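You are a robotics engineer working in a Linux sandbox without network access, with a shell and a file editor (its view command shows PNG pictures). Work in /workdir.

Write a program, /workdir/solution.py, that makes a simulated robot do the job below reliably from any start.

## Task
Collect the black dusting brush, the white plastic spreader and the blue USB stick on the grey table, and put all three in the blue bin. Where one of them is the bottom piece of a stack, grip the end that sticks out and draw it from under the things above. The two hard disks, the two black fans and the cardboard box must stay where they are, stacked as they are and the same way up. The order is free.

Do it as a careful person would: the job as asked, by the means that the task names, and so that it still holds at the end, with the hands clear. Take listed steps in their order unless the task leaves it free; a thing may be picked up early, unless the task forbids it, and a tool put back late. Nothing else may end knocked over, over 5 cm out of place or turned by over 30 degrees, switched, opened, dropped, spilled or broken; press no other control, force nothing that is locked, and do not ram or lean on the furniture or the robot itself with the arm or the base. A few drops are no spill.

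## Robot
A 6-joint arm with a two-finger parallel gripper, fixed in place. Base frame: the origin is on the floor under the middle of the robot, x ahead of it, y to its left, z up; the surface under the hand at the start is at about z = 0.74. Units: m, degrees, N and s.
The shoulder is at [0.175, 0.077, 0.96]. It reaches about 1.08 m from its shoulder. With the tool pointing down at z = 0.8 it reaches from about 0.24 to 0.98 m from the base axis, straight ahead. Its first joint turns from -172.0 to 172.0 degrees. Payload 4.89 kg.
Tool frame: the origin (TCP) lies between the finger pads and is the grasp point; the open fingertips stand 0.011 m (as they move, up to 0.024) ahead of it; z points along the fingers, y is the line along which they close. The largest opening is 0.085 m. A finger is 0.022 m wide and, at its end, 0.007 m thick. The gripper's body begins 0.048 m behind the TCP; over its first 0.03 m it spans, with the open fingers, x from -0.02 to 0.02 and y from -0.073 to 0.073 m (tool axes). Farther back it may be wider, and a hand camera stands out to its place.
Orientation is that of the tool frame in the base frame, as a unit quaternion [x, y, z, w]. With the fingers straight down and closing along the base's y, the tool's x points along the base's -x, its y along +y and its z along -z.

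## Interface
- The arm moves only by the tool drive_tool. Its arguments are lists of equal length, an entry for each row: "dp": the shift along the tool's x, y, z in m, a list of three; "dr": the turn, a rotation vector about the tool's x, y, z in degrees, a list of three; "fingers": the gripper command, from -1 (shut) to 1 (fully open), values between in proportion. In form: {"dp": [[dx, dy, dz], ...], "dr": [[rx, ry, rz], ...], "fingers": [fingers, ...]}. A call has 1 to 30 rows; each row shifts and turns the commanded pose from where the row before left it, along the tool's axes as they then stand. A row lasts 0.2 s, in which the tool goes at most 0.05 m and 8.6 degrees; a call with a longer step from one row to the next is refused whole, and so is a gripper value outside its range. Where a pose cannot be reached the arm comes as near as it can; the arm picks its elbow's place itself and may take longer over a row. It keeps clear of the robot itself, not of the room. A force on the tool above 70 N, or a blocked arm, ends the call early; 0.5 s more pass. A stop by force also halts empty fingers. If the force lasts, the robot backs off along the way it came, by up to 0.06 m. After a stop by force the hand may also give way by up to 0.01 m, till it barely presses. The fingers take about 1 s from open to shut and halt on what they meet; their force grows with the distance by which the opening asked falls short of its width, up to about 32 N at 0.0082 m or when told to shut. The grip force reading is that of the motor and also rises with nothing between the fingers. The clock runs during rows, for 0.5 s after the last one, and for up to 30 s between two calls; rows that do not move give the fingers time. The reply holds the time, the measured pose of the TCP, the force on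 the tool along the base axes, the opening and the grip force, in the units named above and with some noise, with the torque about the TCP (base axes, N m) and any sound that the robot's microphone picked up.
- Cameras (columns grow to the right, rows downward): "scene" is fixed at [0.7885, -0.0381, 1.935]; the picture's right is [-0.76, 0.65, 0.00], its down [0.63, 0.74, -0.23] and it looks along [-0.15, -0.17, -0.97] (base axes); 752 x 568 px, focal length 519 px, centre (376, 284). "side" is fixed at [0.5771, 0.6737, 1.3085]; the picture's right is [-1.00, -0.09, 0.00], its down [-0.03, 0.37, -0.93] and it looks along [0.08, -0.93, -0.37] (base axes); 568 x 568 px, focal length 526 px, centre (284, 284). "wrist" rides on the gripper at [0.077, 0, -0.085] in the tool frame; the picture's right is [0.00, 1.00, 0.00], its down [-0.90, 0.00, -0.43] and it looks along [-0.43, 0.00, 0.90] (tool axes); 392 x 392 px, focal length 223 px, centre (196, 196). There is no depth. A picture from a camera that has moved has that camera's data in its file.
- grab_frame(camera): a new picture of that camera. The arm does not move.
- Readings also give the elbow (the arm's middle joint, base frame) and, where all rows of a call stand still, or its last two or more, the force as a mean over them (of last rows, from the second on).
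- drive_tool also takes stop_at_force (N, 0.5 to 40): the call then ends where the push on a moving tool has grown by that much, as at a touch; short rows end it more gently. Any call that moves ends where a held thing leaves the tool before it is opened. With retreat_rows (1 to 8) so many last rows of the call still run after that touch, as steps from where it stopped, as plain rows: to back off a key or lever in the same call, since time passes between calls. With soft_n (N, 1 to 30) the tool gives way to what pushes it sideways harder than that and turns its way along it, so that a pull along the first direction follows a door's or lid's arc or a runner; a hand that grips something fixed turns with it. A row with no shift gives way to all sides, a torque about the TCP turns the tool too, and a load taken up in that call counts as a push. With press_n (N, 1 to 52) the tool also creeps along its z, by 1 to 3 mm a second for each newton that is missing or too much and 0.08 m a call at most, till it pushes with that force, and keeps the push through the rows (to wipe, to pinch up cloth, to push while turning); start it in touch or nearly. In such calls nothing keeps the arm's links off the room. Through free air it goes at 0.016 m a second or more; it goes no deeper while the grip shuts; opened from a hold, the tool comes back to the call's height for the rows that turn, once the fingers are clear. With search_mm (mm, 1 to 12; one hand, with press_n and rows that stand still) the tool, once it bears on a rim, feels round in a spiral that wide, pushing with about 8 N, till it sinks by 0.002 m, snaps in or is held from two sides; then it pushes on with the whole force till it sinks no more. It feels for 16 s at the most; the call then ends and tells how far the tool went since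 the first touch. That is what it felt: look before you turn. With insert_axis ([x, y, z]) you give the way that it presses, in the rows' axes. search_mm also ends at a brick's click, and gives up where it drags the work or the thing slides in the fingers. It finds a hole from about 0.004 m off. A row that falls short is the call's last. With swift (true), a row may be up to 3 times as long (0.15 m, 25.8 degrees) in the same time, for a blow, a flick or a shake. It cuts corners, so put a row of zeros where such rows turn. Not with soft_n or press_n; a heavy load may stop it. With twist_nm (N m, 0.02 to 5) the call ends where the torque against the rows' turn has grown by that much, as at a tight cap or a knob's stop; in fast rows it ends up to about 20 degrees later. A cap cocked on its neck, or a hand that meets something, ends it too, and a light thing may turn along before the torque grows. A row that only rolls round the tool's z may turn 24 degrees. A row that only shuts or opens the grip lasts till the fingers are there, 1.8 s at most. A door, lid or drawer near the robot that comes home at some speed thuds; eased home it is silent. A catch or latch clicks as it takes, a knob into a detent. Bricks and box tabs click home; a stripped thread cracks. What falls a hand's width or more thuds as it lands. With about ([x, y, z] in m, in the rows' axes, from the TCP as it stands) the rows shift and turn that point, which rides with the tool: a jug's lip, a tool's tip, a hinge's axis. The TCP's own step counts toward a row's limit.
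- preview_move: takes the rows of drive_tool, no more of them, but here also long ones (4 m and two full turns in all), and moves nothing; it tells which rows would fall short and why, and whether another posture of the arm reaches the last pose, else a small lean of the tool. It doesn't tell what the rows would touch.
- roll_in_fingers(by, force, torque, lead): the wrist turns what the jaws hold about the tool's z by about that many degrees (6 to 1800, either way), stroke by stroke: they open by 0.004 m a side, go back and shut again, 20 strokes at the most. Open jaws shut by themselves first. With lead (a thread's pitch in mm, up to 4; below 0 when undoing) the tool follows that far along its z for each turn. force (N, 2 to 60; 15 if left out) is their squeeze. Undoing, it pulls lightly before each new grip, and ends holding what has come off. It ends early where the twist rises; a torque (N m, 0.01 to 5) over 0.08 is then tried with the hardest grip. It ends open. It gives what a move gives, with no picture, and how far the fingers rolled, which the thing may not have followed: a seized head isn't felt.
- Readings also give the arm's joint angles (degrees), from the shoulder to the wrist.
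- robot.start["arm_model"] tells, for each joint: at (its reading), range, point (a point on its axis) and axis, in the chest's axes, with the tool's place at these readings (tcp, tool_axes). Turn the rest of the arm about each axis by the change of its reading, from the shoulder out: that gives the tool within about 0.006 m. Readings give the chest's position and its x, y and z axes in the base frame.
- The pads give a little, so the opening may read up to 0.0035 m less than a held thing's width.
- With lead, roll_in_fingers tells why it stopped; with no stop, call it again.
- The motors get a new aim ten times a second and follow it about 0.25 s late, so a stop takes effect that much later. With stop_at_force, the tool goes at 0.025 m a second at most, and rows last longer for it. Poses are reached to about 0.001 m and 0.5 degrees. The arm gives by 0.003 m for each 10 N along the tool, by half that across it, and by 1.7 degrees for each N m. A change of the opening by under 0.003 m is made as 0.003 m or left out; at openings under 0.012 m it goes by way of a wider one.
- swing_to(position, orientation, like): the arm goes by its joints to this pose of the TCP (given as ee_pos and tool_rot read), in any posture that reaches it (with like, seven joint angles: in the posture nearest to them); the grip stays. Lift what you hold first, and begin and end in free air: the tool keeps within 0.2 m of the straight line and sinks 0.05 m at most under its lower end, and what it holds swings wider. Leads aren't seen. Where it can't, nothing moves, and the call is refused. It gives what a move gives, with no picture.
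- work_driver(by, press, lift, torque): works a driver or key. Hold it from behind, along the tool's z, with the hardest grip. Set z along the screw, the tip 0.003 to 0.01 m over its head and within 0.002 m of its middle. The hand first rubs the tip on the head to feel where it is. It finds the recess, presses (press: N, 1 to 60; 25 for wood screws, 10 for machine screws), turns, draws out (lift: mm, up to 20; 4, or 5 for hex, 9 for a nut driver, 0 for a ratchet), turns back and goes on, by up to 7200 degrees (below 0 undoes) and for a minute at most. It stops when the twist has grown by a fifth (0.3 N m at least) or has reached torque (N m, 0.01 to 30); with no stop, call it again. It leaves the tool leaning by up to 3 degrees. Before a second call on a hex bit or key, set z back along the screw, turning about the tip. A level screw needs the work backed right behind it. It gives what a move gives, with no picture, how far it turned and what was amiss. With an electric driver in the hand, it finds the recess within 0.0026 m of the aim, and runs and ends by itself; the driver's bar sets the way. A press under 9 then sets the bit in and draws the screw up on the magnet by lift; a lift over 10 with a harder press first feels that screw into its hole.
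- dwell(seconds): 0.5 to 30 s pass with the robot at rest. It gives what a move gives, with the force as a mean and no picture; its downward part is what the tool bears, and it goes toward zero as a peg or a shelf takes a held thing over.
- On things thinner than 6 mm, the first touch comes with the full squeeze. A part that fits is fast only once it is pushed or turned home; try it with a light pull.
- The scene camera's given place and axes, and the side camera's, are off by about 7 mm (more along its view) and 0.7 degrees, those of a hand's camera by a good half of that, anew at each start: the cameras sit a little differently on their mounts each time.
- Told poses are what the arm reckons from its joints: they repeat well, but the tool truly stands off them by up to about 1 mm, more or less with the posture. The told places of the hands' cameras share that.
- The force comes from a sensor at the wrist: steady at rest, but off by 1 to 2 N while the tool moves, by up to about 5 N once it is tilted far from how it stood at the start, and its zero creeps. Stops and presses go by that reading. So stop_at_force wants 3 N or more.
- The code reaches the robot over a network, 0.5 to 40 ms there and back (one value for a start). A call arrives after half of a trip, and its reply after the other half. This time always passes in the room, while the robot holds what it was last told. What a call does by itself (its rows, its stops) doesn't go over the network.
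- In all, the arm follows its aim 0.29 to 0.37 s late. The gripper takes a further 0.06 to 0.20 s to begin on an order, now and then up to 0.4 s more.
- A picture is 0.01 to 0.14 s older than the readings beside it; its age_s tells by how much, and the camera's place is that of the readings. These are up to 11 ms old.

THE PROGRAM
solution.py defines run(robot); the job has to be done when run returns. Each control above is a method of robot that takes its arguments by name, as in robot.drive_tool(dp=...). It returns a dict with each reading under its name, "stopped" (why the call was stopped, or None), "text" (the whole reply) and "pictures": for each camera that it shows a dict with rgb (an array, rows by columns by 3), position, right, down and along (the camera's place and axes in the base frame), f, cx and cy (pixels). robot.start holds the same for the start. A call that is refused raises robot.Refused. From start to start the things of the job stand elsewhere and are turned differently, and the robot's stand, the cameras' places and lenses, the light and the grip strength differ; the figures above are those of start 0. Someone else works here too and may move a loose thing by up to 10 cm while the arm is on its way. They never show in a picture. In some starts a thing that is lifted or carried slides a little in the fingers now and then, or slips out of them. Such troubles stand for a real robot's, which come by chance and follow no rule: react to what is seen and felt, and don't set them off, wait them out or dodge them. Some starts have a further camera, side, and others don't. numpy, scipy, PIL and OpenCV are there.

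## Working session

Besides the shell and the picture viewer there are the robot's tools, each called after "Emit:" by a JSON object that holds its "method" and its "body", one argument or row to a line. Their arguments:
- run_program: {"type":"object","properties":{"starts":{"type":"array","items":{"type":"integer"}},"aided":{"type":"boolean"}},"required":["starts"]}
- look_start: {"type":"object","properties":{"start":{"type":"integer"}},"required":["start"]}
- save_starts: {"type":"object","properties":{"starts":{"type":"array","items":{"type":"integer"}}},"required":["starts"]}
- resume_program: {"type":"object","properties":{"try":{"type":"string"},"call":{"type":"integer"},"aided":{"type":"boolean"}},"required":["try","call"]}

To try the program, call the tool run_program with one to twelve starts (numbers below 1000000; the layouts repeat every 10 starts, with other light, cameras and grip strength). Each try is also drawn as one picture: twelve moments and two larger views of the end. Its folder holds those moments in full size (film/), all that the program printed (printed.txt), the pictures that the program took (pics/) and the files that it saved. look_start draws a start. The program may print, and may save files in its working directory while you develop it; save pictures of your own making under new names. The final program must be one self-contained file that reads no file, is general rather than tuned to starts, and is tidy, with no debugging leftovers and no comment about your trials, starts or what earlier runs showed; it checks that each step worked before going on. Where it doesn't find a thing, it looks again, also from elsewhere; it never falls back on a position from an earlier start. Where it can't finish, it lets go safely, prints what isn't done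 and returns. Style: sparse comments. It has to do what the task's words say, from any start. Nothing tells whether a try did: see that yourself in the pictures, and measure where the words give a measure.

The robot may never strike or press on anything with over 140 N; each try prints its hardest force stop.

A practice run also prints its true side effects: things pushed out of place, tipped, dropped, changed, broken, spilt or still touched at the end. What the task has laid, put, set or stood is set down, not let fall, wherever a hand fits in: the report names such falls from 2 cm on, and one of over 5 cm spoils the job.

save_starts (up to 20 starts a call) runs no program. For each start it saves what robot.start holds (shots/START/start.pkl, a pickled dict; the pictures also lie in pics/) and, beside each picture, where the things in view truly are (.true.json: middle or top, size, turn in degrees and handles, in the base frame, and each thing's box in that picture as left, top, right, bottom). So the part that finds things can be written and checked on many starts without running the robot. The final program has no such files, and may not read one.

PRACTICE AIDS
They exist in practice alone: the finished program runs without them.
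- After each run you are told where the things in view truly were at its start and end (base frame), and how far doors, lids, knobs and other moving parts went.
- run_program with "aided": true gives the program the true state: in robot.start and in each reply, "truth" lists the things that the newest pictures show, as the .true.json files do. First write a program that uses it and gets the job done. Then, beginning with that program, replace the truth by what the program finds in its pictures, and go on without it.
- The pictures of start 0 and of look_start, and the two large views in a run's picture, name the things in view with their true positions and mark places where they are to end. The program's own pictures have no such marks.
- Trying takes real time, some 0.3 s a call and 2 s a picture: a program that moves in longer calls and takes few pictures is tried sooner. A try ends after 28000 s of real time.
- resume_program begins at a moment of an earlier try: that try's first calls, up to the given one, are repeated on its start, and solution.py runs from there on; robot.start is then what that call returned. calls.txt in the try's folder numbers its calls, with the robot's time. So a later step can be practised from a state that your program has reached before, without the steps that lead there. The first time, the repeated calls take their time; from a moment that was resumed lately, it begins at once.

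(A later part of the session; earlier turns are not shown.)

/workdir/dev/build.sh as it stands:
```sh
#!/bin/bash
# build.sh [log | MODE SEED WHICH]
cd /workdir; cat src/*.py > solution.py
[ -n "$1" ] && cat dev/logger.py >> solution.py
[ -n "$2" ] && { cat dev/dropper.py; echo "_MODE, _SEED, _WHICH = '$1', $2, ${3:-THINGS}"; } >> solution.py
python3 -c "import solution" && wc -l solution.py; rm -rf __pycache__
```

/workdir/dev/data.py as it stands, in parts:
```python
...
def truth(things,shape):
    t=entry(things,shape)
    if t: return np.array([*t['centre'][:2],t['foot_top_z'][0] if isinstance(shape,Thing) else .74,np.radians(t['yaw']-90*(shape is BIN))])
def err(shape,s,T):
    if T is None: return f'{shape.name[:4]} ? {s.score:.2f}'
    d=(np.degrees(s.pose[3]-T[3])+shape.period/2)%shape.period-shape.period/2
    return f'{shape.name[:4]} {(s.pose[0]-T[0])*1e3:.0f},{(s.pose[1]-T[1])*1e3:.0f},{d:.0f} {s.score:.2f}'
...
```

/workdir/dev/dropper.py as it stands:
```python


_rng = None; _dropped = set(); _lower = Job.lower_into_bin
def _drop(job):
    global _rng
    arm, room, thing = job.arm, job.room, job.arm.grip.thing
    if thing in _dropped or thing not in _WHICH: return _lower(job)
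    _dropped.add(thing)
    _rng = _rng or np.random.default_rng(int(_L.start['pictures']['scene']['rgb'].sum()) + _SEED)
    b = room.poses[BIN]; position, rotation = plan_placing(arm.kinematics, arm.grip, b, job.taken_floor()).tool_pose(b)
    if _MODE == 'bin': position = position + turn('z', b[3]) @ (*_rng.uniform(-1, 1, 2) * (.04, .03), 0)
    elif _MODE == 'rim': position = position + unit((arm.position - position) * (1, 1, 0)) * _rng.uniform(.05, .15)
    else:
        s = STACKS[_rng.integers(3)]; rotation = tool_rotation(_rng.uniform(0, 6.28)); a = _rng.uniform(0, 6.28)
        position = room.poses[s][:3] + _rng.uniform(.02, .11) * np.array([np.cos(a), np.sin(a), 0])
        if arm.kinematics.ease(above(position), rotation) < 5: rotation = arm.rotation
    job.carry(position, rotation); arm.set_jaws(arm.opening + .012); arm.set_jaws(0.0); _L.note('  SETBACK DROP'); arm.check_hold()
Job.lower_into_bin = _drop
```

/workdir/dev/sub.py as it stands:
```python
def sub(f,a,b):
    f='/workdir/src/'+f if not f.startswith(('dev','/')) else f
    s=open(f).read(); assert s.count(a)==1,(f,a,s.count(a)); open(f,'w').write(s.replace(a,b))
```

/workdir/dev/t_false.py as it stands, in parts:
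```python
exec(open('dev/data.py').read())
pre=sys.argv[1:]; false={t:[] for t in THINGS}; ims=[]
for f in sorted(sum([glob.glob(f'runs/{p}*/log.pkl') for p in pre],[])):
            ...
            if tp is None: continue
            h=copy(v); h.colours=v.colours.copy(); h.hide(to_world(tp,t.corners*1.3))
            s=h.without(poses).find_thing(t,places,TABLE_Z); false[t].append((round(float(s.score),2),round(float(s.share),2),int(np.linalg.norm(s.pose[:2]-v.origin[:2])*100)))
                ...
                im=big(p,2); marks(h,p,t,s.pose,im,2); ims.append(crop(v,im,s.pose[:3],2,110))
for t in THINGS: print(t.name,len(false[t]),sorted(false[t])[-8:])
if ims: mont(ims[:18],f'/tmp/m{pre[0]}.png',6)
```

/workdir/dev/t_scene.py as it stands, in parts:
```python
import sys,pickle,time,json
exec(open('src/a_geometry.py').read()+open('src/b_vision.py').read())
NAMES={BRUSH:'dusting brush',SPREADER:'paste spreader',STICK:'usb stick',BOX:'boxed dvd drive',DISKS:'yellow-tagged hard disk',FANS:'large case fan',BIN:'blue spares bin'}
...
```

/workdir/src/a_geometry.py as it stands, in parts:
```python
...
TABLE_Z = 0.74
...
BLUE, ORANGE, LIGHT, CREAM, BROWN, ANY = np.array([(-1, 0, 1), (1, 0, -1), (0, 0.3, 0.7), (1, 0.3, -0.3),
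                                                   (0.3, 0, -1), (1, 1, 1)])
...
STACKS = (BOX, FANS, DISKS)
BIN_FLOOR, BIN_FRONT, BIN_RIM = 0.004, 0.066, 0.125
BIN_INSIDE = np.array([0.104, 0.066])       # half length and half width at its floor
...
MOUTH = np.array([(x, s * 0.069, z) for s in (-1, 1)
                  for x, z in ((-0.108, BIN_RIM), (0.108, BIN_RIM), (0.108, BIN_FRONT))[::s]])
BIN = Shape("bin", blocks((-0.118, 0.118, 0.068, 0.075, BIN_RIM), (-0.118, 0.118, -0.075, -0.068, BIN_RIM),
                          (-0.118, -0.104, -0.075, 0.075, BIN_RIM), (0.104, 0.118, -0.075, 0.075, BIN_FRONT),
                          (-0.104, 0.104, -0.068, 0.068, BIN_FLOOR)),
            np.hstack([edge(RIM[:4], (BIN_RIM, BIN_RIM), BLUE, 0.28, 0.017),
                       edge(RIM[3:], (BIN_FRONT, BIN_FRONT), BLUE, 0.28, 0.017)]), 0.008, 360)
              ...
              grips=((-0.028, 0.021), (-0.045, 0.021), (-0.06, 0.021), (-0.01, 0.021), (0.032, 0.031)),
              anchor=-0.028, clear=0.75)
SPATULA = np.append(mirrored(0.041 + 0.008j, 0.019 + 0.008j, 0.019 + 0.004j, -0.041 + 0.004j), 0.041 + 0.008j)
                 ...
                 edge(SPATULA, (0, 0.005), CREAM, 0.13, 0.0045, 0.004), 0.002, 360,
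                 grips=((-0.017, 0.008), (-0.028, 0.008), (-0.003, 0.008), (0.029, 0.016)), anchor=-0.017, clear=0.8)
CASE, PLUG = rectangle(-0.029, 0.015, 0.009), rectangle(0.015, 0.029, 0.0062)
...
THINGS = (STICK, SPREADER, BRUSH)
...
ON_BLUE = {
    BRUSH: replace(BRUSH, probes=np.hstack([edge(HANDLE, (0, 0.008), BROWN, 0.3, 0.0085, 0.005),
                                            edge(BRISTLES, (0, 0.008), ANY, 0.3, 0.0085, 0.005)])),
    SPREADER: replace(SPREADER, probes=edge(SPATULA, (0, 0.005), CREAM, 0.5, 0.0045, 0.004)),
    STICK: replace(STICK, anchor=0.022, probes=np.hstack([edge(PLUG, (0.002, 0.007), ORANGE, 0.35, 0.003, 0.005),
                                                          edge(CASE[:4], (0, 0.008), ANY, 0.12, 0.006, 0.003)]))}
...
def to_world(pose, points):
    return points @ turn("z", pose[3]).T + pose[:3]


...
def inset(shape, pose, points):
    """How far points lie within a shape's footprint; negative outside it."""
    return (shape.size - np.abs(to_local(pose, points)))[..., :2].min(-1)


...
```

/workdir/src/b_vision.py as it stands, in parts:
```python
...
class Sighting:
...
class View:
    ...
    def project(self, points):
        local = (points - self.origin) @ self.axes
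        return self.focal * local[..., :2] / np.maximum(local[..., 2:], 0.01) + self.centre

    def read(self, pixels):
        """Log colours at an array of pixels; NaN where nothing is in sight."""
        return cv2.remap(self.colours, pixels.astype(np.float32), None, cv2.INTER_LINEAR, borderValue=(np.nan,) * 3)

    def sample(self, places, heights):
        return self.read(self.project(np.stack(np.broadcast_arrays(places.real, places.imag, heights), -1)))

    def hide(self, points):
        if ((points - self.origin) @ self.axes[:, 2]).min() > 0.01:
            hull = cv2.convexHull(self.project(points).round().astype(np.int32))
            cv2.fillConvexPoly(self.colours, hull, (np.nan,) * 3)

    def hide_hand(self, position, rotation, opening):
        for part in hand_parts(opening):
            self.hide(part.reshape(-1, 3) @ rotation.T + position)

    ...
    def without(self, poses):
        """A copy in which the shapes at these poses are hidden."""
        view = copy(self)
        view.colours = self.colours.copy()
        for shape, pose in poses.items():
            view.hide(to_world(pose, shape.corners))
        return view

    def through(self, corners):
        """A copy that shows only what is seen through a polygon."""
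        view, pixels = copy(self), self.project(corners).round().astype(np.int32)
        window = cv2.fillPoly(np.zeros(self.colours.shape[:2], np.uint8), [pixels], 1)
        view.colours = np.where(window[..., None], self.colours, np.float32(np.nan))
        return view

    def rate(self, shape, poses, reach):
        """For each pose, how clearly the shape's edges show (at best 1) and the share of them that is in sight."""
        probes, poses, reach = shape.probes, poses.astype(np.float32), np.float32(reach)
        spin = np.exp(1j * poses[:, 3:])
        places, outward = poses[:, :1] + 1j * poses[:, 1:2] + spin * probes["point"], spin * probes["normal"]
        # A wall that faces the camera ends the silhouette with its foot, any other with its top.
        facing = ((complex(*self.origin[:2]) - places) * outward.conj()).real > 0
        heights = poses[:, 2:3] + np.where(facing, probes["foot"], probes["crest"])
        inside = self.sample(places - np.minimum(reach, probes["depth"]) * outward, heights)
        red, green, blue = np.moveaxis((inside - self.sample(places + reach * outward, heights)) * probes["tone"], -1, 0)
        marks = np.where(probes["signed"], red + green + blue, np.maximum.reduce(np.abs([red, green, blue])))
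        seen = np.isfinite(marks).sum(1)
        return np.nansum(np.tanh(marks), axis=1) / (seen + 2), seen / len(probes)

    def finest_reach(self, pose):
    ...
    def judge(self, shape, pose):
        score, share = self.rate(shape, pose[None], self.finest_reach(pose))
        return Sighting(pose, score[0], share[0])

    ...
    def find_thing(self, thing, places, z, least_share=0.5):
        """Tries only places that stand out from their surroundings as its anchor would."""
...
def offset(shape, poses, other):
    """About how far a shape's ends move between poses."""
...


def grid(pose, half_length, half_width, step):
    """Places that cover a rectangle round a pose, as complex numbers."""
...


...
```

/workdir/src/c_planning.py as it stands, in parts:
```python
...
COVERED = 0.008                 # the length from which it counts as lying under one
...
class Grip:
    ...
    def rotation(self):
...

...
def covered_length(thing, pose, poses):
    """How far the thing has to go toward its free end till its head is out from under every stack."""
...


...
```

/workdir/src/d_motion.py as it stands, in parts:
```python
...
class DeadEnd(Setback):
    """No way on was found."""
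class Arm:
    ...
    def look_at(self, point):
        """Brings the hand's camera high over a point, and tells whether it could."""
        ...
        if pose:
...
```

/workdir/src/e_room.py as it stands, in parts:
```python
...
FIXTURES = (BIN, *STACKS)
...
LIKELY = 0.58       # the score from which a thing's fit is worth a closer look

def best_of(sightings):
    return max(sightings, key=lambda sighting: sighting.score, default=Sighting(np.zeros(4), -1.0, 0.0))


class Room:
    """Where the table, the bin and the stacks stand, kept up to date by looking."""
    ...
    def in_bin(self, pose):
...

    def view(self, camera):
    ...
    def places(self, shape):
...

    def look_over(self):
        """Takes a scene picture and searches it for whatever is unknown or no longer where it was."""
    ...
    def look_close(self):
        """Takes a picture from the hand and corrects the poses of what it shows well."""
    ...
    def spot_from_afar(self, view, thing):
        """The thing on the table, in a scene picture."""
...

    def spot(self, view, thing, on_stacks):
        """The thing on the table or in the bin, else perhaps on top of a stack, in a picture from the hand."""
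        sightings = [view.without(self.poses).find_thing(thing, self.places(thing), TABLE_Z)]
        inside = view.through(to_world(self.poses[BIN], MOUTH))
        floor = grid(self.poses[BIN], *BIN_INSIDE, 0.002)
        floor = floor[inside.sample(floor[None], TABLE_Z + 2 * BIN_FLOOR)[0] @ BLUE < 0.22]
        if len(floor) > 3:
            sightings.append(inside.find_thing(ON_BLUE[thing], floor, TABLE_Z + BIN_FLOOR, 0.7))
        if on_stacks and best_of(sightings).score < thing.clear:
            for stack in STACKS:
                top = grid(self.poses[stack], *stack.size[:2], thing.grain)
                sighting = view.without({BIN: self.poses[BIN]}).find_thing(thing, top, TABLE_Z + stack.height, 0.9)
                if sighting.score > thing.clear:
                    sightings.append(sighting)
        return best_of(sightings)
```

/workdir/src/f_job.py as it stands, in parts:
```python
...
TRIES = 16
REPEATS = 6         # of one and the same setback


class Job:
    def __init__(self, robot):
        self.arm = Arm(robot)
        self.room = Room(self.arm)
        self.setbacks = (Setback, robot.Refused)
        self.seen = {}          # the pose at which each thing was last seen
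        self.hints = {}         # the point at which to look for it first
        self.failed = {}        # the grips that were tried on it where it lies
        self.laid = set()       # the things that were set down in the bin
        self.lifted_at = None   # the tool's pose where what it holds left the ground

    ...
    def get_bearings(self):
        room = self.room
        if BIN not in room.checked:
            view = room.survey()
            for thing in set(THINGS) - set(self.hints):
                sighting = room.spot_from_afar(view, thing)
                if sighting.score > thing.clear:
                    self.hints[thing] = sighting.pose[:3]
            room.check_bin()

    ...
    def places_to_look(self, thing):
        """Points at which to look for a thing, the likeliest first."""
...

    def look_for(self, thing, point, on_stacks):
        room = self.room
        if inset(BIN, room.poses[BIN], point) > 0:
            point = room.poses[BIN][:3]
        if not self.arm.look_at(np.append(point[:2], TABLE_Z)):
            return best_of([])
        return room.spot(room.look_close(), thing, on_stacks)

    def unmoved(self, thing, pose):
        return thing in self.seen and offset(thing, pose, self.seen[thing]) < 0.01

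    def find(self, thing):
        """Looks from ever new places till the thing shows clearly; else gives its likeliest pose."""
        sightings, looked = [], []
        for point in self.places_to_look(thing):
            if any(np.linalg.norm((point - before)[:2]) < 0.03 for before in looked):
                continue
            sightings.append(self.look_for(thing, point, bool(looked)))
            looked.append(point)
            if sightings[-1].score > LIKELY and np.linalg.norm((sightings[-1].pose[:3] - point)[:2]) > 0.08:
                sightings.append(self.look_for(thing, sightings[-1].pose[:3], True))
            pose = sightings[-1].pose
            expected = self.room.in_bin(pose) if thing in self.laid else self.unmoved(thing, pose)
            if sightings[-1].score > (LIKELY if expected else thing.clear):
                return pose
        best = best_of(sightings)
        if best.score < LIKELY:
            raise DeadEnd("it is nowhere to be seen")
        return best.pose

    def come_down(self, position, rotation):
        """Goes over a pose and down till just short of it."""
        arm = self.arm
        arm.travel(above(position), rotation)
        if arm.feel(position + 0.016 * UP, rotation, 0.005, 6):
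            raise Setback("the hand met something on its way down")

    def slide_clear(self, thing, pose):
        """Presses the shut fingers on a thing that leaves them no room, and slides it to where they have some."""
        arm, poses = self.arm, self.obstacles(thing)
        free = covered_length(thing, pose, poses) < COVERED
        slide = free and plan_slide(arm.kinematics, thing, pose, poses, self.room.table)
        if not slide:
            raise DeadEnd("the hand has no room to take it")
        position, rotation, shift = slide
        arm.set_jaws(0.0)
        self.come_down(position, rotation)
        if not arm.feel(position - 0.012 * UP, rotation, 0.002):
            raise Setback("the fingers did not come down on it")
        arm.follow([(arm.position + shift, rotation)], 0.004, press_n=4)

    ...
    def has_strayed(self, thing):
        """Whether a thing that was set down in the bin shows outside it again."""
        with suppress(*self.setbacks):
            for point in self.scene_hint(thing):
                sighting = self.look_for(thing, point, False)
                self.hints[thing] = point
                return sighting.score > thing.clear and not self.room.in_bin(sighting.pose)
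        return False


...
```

View /tmp/m.png

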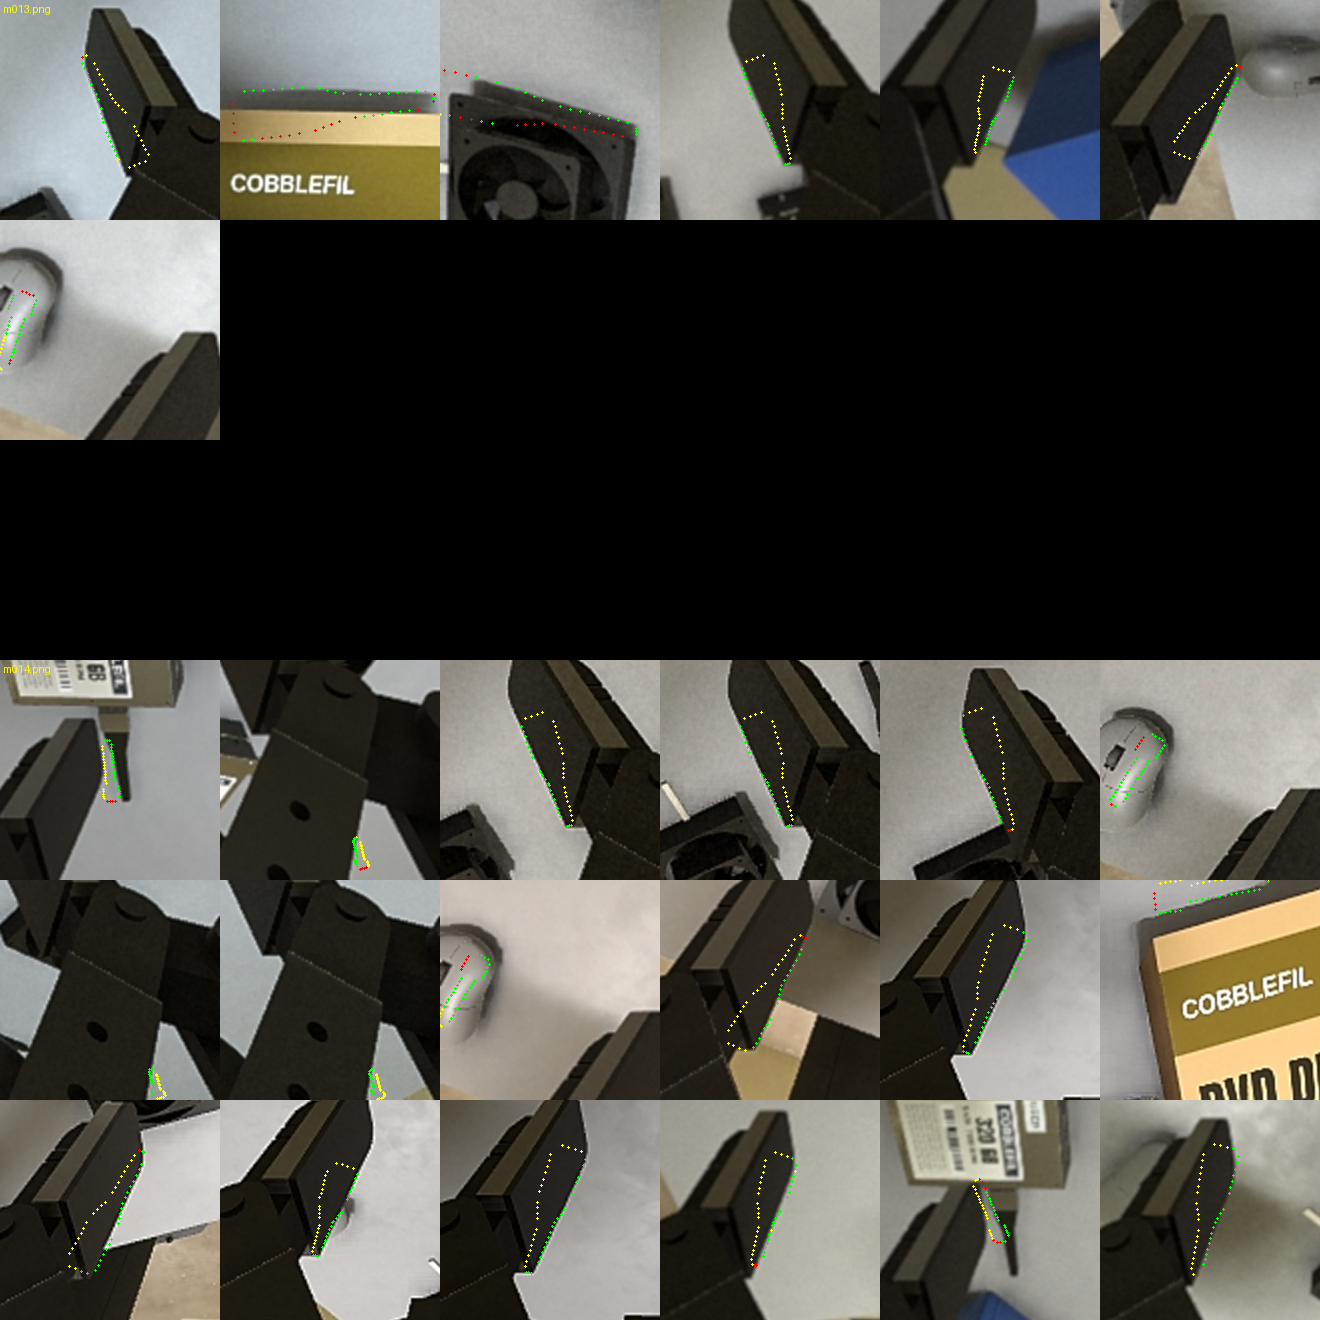

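```bash
cd /workdir && python3 - <<'E'
exec(open('dev/sub.py').read())
sub('b_vision.py','''        seen = np.isfinite(marks).sum(1)
        return np.nansum(np.tanh(marks), axis=1) / (seen + 2), seen / len(probes)
''','''        seen, side = np.isfinite(marks), probes["point"].imag
        # One side alone could be any edge, so a slim thing is in sight only as far as both of its sides are.
        shares = [seen[:, part].mean(1) for part in ((side > 0, side < 0) if isinstance(shape, Thing) else (...,))]
        return np.nansum(np.tanh(marks), axis=1) / (seen.sum(1) + 2), np.min(shares, axis=0)
''')
sub('b_vision.py','''    def hide(self, points):
        if ((points - self.origin) @ self.axes[:, 2]).min() > 0.01:
            hull = cv2.convexHull(self.project(points).round().astype(np.int32))
            cv2.fillConvexPoly(self.colours, hull, (np.nan,) * 3)
''','''    def hide(self, points, margin=0):
        if ((points - self.origin) @ self.axes[:, 2]).min() > 0.01:
            pixels = self.project(points)[:, None] + margin * np.array([(1, 1), (1, -1), (-1, 1), (-1, -1)])
            cv2.fillConvexPoly(self.colours, cv2.convexHull(pixels.reshape(-1, 2).round().astype(np.int32)), (np.nan,) * 3)
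''')
sub('b_vision.py','self.hide(part.reshape(-1, 3) @ rotation.T + position)','self.hide(part.reshape(-1, 3) @ rotation.T + position, 2)')
s=open('dev/t_false.py').read()
s=s.replace("false={t:[] for t in THINGS};","false={t:[] for t in THINGS}; true={t:[] for t in THINGS};").replace("            h=copy(v)","""            if abs(tp[2]-.74)<.002 and np.linalg.norm(tp[:2]-v.origin[:2])<.16:
                s=v.without(poses).find_thing(t,places,TABLE_Z); true[t].append((round(float(s.score),2),round(float(s.share),2),int(offset(t,s.pose,tp)*1e3)))
            h=copy(v)""").replace("sorted(false[t])[-8:])","sorted(false[t])[-6:],'\\n   true',len(true[t]),sorted(true[t])[:6])")
open('dev/t_false.py','w').write(s)
E
rm -f /tmp/m01?.png; (python3 dev/t_false.py 013 > /tmp/o1 & python3 dev/t_false.py 014 > /tmp/o2; wait); cat /tmp/o1 /tmp/o2; cat dev/t_scene.py | head -30
```

```text
USB stick 33 [(0.41, 0.5, 27), (0.42, 0.35, 6), (0.43, 0.5, 29), (0.51, 0.5, 55), (0.52, 0.5, 25), (0.53, 0.5, 38)] 
   true 7 [(0.78, 0.95, 1), (0.79, 1.0, 2), (0.8, 0.95, 3), (0.83, 0.95, 3), (0.84, 0.95, 2), (0.84, 1.0, 2)]
spreader 33 [(0.72, 1.0, 43), (0.73, 0.62, 2), (0.74, 1.0, 34), (0.75, 0.52, 37), (0.75, 0.86, 15), (0.79, 0.57, 37)] 
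   true 8 [(0.92, 0.62, 3), (0.93, 0.67, 1), (0.93, 0.67, 1), (0.93, 0.67, 2), (0.93, 0.67, 2), (0.93, 0.67, 2)]
dusting brush 33 [(0.49, 0.59, 32), (0.5, 0.5, 22), (0.52, 0.5, 27), (0.56, 0.59, 37), (0.58, 0.5, 37), (0.59, 0.5, 31)] 
   true 8 [(0.86, 0.91, 1), (0.86, 1.0, 4), (0.87, 0.91, 3), (0.87, 1.0, 4), (0.88, 0.91, 3), (0.88, 0.91, 4)]
USB stick 53 [(0.52, 0.4, 37), (0.52, 0.5, 75), (0.52, 0.5, 75), (0.53, 0.5, 56), (0.55, 0.5, 38), (0.57, 0.5, 95)] 
   true 8 [(0.79, 0.95, 1), (0.81, 1.0, 1), (0.81, 1.0, 3), (0.84, 1.0, 3), (0.85, 0.95, 6), (0.85, 1.0, 2)]
spreader 53 [(0.7, 0.52, 31), (0.71, 0.71, 20), (0.72, 1.0, 35), (0.75, 0.62, 2), (0.77, 1.0, 35), (0.8, 0.76, 36)] 
   true 6 [(0.93, 0.62, 4), (0.93, 0.62, 5), (0.93, 0.67, 2), (0.93, 0.67, 2), (0.93, 0.67, 3), (0.95, 1.0, 4)]
dusting brush 53 [(0.58, 0.59, 24), (0.59, 0.5, 29), (0.59, 0.55, 52), (0.6, 0.5, 20), (0.6, 0.82, 16), (0.71, 0.64, 20)] 
   true 6 [(0.86, 0.86, 6), (0.88, 0.82, 4), (0.88, 0.91, 4), (0.89, 0.91, 2), (0.89, 0.91, 5), (0.9, 0.91, 3)]
import sys,pickle,time,json
exec(open('src/a_geometry.py').read()+open('src/b_vision.py').read())
NAMES={BRUSH:'dusting brush',SPREADER:'paste spreader',STICK:'usb stick',BOX:'boxed dvd drive',DISKS:'yellow-tagged hard disk',FANS:'large case fan',BIN:'blue spares bin'}
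def truth(things,shape):
    for t in things:
        if t['name']==NAMES[shape]: return np.array([*t['centre'][:2],.74,np.radians(t['yaw']-90*(shape is BIN))])
def err(shape,s,T):
    if T is None: return f'{shape.name[:4]} ? {s.score:.2f}'
    d=(np.degrees(s.pose[3]-T[3])+shape.period/2)%shape.period-shape.period/2
    return f'{shape.name[:4]} {(s.pose[0]-T[0])*1e3:.0f},{(s.pose[1]-T[1])*1e3:.0f},{d:.0f} {s.score:.2f}'
def draw(v,found,scale=2):
    im=cv2.resize(v.picture['rgb'],None,fx=scale,fy=scale,interpolation=cv2.INTER_CUBIC)
    for sh,pose in found.items():
        o=np.array(sh.outline); o=np.r_[o*(1,-1),o[::-1]]
        for z,c in ((0,(0,255,0)),(sh.height,(255,0,0))):
            p=(v.project(to_world(pose,np.c_[o,np.full(len(o),z)]))+.5)*scale-.5
            cv2.polylines(im,[np.round(p*16).astype(np.int32)],True,c,1,cv2.LINE_AA,4)
        if sh is BIN: cv2.circle(im,tuple(((v.project(to_world(pose,np.array([sh.half,0,sh.front])))+.5)*scale).astype(int).tolist()),4,(255,255,0),-1)
    return im
if __name__=='__main__':
  for n in map(int,sys.argv[1:]):
    st=pickle.load(open(f'shots/{n}/start.pkl','rb')); tr=json.load(open(f'shots/{n}/pics/000_scene.true.json'))['things']
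    K=Kinematics(st); q=np.radians(np.delete(st['joint angles'],2)); chain,R=K.frames(q)
    v=View(st["pictures"]["scene"]); v.hide_arm(chain); v.hide_hand(chain[-1],R,st['opening'])
    t0=time.time()
    tab=v.find(TABLE,grid(np.array([.6,0,0,0]),.6,.9,TABLE.grain),.74); out=[f'{n} tab {tab.score:.2f}/{tab.share:.2f} {time.time()-t0:.1f}s']; F={TABLE:tab.pose}
    for sh in (BIN,)+STACKS:
        s=v.find(sh,grid(tab.pose,.56,.31,sh.grain),.74)
        if sh is BIN: s=v.face_bin(s,.03)
        v.hide_blocks(sh,s.pose); F[sh]=s.pose; out.append(err(sh,s,truth(tr,sh)))
```

```bash
cd /workdir && python3 - <<'E'
exec(open('dev/sub.py').read())
sub('a_geometry.py','anchor=-0.028, clear=0.75)','anchor=-0.028, clear=0.78)')
sub('a_geometry.py','anchor=-0.017, clear=0.8)','anchor=-0.017, clear=0.85)')
s=open('src/e_room.py').read()
a=s.index('    def spot(self')
open('src/e_room.py','w').write(s[:a]+'''    def spot(self, view, thing):
        """The thing in the bin or on the table, in a picture from the hand."""
        if inset(BIN, self.poses[BIN], view.origin) > -0.03:
            inside = view.through(to_world(self.poses[BIN], MOUTH))
            floor = grid(self.poses[BIN], *BIN_INSIDE, 0.002)
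            floor = floor[inside.sample(floor[None], TABLE_Z + 2 * BIN_FLOOR)[0] @ BLUE < 0.22]
            if len(floor) > 3:
                sighting = inside.find_thing(ON_BLUE[thing], floor, TABLE_Z + BIN_FLOOR, 0.7)
                if sighting.score > LIKELY:
                    return sighting
        return view.without(self.poses).find_thing(thing, self.places(thing), TABLE_Z)

    def look_for(self, thing, point):
        if inset(BIN, self.poses[BIN], point) > 0:
            point = self.poses[BIN][:3]
        if not self.arm.look_at(np.append(point[:2], TABLE_Z)):
            return NOTHING
        return self.spot(self.look_close(), thing)

    def look_on(self, stack, thing):
        """The thing on top of a stack, where it has to show very clearly among the print."""
        if not self.arm.look_at(self.poses[stack][:3]):
            return NOTHING
        top = grid(self.poses[stack], *stack.size[:2], thing.grain)
        sighting = self.look_close().find_thing(thing, top, TABLE_Z + stack.height, 0.9)
        return sighting if sighting.score > thing.clear + 0.05 else NOTHING
''')
sub('e_room.py','''

def best_of(sightings):
    return max(sightings, key=lambda sighting: sighting.score, default=Sighting(np.zeros(4), -1.0, 0.0))
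''','''NOTHING = Sighting(np.zeros(4), -1.0, 0.0)
''')
s=open('src/f_job.py').read()
a=s.index('    def look_for(self'); b=s.index('    def come_down(')
open('src/f_job.py','w').write(s[:a]+'''    def unmoved(self, thing, pose):
        return thing in self.seen and offset(thing, pose, self.seen[thing]) < 0.01

    def find(self, thing):
        """Looks from ever new places till the thing shows clearly; else gives its likeliest pose."""
        room, sightings, looked = self.room, [], []
        for point in self.places_to_look(thing):
            if any(np.linalg.norm((point - before)[:2]) < 0.03 for before in looked):
                continue
            sighting = room.look_for(thing, point)
            looked.append(point)
            doubtful, far = sighting.score < thing.clear - DOUBT, np.linalg.norm((sighting.pose[:3] - point)[:2]) > 0.08
            if far and not doubtful and not room.in_bin(sighting.pose):
                sighting, far = room.look_for(thing, sighting.pose[:3]), False
            expected = room.in_bin(sighting.pose) or (self.unmoved(thing, sighting.pose) and thing not in self.laid)
            if sighting.score > (LIKELY if expected else thing.clear):
                return sighting.pose
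            if not far and thing not in self.laid:
                sightings.append(sighting)
        best = max(sightings + [room.look_on(stack, thing) for stack in STACKS], key=lambda sighting: sighting.score)
        if best.score < thing.clear - DOUBT:
            raise DeadEnd("it is nowhere to be seen")
        return best.pose

'''+s[b:])
sub('f_job.py','''REPEATS = 6         # of one and the same setback
''','''REPEATS = 6         # of one and the same setback
SLIDES = 4
DOUBT = 0.12        # by which a fit may fall short of a clear one and still be followed up
''')
sub('f_job.py','''        self.laid = set() ''','''        self.slides = Counter()
        self.laid = set() ''')
sub('f_job.py','''        free = covered_length(thing, pose, poses) < COVERED
''','''        self.slides[thing] += 1
        free = covered_length(thing, pose, poses) < COVERED and self.slides[thing] <= SLIDES
''')
sub('f_job.py','sighting = self.look_for(thing, point, False)','sighting = self.room.look_for(thing, point)')
sub('f_job.py','''                if sighting.score > thing.clear:
                    self.hints[thing]''','''                if sighting.score > thing.clear - DOUBT:
                    self.hints[thing]''')
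E
cat > dev/t_scene.py <<'E'
exec(open('dev/data.py').read())
class Fake:
    def __init__(s,st): s.start=st
    def grab_frame(s,camera): return s.start
for n in map(int,sys.argv[1:]):
    st=pickle.load(open(f'shots/{n}/start.pkl','rb')); tr=json.load(open(f'shots/{n}/pics/000_scene.true.json'))['things']
    r=Room(Arm(Fake(st))); v=r.look_over(); out=[]
    for sh in FIXTURES: out.append(err(sh,v.judge(sh,r.afar[sh]),truth(tr,sh)) if sh in r.afar else sh.name+' MISSING')
    for t in THINGS: out.append(err(t,r.spot_from_afar(v,t),truth(tr,t)))
    print(n,' | '.join(out))
E
(python3 dev/t_scene.py $(seq 0 9) > /tmp/o1 & python3 dev/t_scene.py $(seq 10 19) > /tmp/o2; wait); cat /tmp/o1 /tmp/o2
```

```text
0 bin 10,3,-1 0.95 | box 12,13,-1 0.85 | fans 10,9,-0 0.94 | disk 6,9,-0 0.96 | USB  9,12,0 0.88 | spre 11,7,0 0.93 | dust 5,5,-1 0.90
1 bin 0,5,0 0.88 | box 8,-5,0 0.86 | fans 3,-1,-1 0.94 | disk 5,-1,2 0.95 | USB  3,-2,0 0.88 | spre 1,-1,1 0.93 | dust 2,-1,0 0.90
2 bin -11,6,180 0.90 | box -29,5,-0 0.88 | fans -24,5,0 0.89 | disk -24,2,-0 0.95 | USB  -28,3,2 0.84 | spre -25,6,-0 0.93 | dust -22,5,-1 0.89
3 bin -2,2,-0 0.91 | box 5,-6,0 0.85 | fans 8,-9,0 0.82 | disk 4,-1,2 0.95 | USB  3,-5,4 0.81 | spre 0,1,-0 0.92 | dust 0,-2,1 0.90
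4 bin -4,-10,-1 0.91 | box -7,-7,-1 0.85 | fans 3,-12,-0 0.73 | disk -7,-8,-1 0.95 | USB  -8,-8,3 0.79 | spre -5,-6,-0 0.93 | dust -9,-10,-1 0.87
5 bin -2,-11,1 0.94 | box 6,-17,1 0.87 | fans 2,-13,0 0.88 | disk 5,-10,2 0.88 | USB  3,-16,1 0.87 | spre 1,-14,1 0.93 | dust 1,-13,0 0.89
6 bin 18,15,0 0.86 | box 23,16,1 0.86 | fans 25,9,-1 0.77 | disk 18,16,-0 0.96 | USB  19,16,2 0.88 | spre 17,16,1 0.93 | dust 16,15,-1 0.88
7 bin -7,5,-0 0.90 | box -15,5,-0 0.85 | fans -11,8,-0 0.80 | disk -13,5,-1 0.93 | USB  -16,7,-1 0.78 | spre -13,9,0 0.93 | dust -12,7,-1 0.89
8 bin -17,15,1 0.88 | box -19,31,1 0.72 | fans -15,24,0 0.89 | disk -17,24,0 0.95 | USB  -17,28,2 0.84 | spre -14,21,2 0.93 | dust -15,19,-1 0.88
9 bin 5,-10,0 0.89 | box 8,-15,-0 0.86 | fans 5,-12,0 0.85 | disk 7,-12,-0 0.96 | USB  4,-13,1 0.86 | spre 4,-12,-1 0.93 | dust 4,-14,-0 0.90
10 bin 8,-16,-0 0.95 | box 12,-15,-1 0.86 | fans 18,-21,-2 0.80 | disk 8,-14,-0 0.95 | USB  9,-14,0 0.89 | spre 9,-15,-0 0.93 | dust 8,-18,0 0.89
11 bin -5,-17,1 0.88 | box -2,-12,0 0.81 | fans -0,-15,0 0.85 | disk -1,-13,-2 0.84 | USB  -2,-11,-2 0.80 | spre -3,-16,-1 0.93 | dust -3,-14,-1 0.90
12 bin -6,-0,-0 0.90 | box -9,-3,0 0.88 | fans -8,-2,-0 0.82 | disk -9,-4,-0 0.91 | USB  -10,-2,-0 0.84 | spre -11,-1,-0 0.93 | dust -8,-1,-0 0.93
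13 bin 13,3,1 0.92 | box 16,2,-1 0.87 | fans 13,4,-1 0.93 | disk 14,3,1 0.96 | USB  13,2,2 0.87 | spre 12,4,0 0.93 | dust 14,4,-1 0.90
14 bin 5,8,1 0.91 | box 13,11,1 0.83 | fans 12,7,-1 0.80 | disk 11,11,0 0.92 | USB  12,11,-1 0.80 | spre 10,9,0 0.93 | dust 9,11,-0 0.89
15 bin 2,-11,-1 0.85 | box 4,-9,0 0.89 | fans 5,-9,0 0.81 | disk 3,-8,-1 0.94 | USB  2,-8,-1 0.79 | spre 4,-7,1 0.93 | dust 0,-10,-1 0.88
16 bin -1,-8,0 0.94 | box -2,-6,-1 0.85 | fans -2,-6,-0 0.81 | disk -3,-5,-0 0.96 | USB  -5,-6,1 0.89 | spre -5,-7,-0 0.93 | dust -5,-6,-0 0.92
17 bin 3,-3,-0 0.92 | box 2,-2,0 0.82 | fans 4,-3,1 0.81 | disk 3,-3,-1 0.82 | USB  3,-1,-1 0.77 | spre 3,-2,1 0.93 | dust 3,-2,-1 0.89
18 bin 2,-0,0 0.78 | box 7,6,-0 0.85 | fans 3,2,1 0.87 | disk 5,4,0 0.96 | USB  6,2,0 0.91 | spre 4,1,1 0.93 | dust 2,3,-0 0.89
19 bin -1,24,-0 0.89 | box 8,31,0 0.82 | fans 5,27,-0 0.77 | disk 3,28,-0 0.95 | USB  6,30,7 0.82 | spre 2,28,0 0.93 | dust 2,29,-1 0.89
```

```bash
cd /workdir && dev/build.sh log
```

```text
1304 solution.py
```

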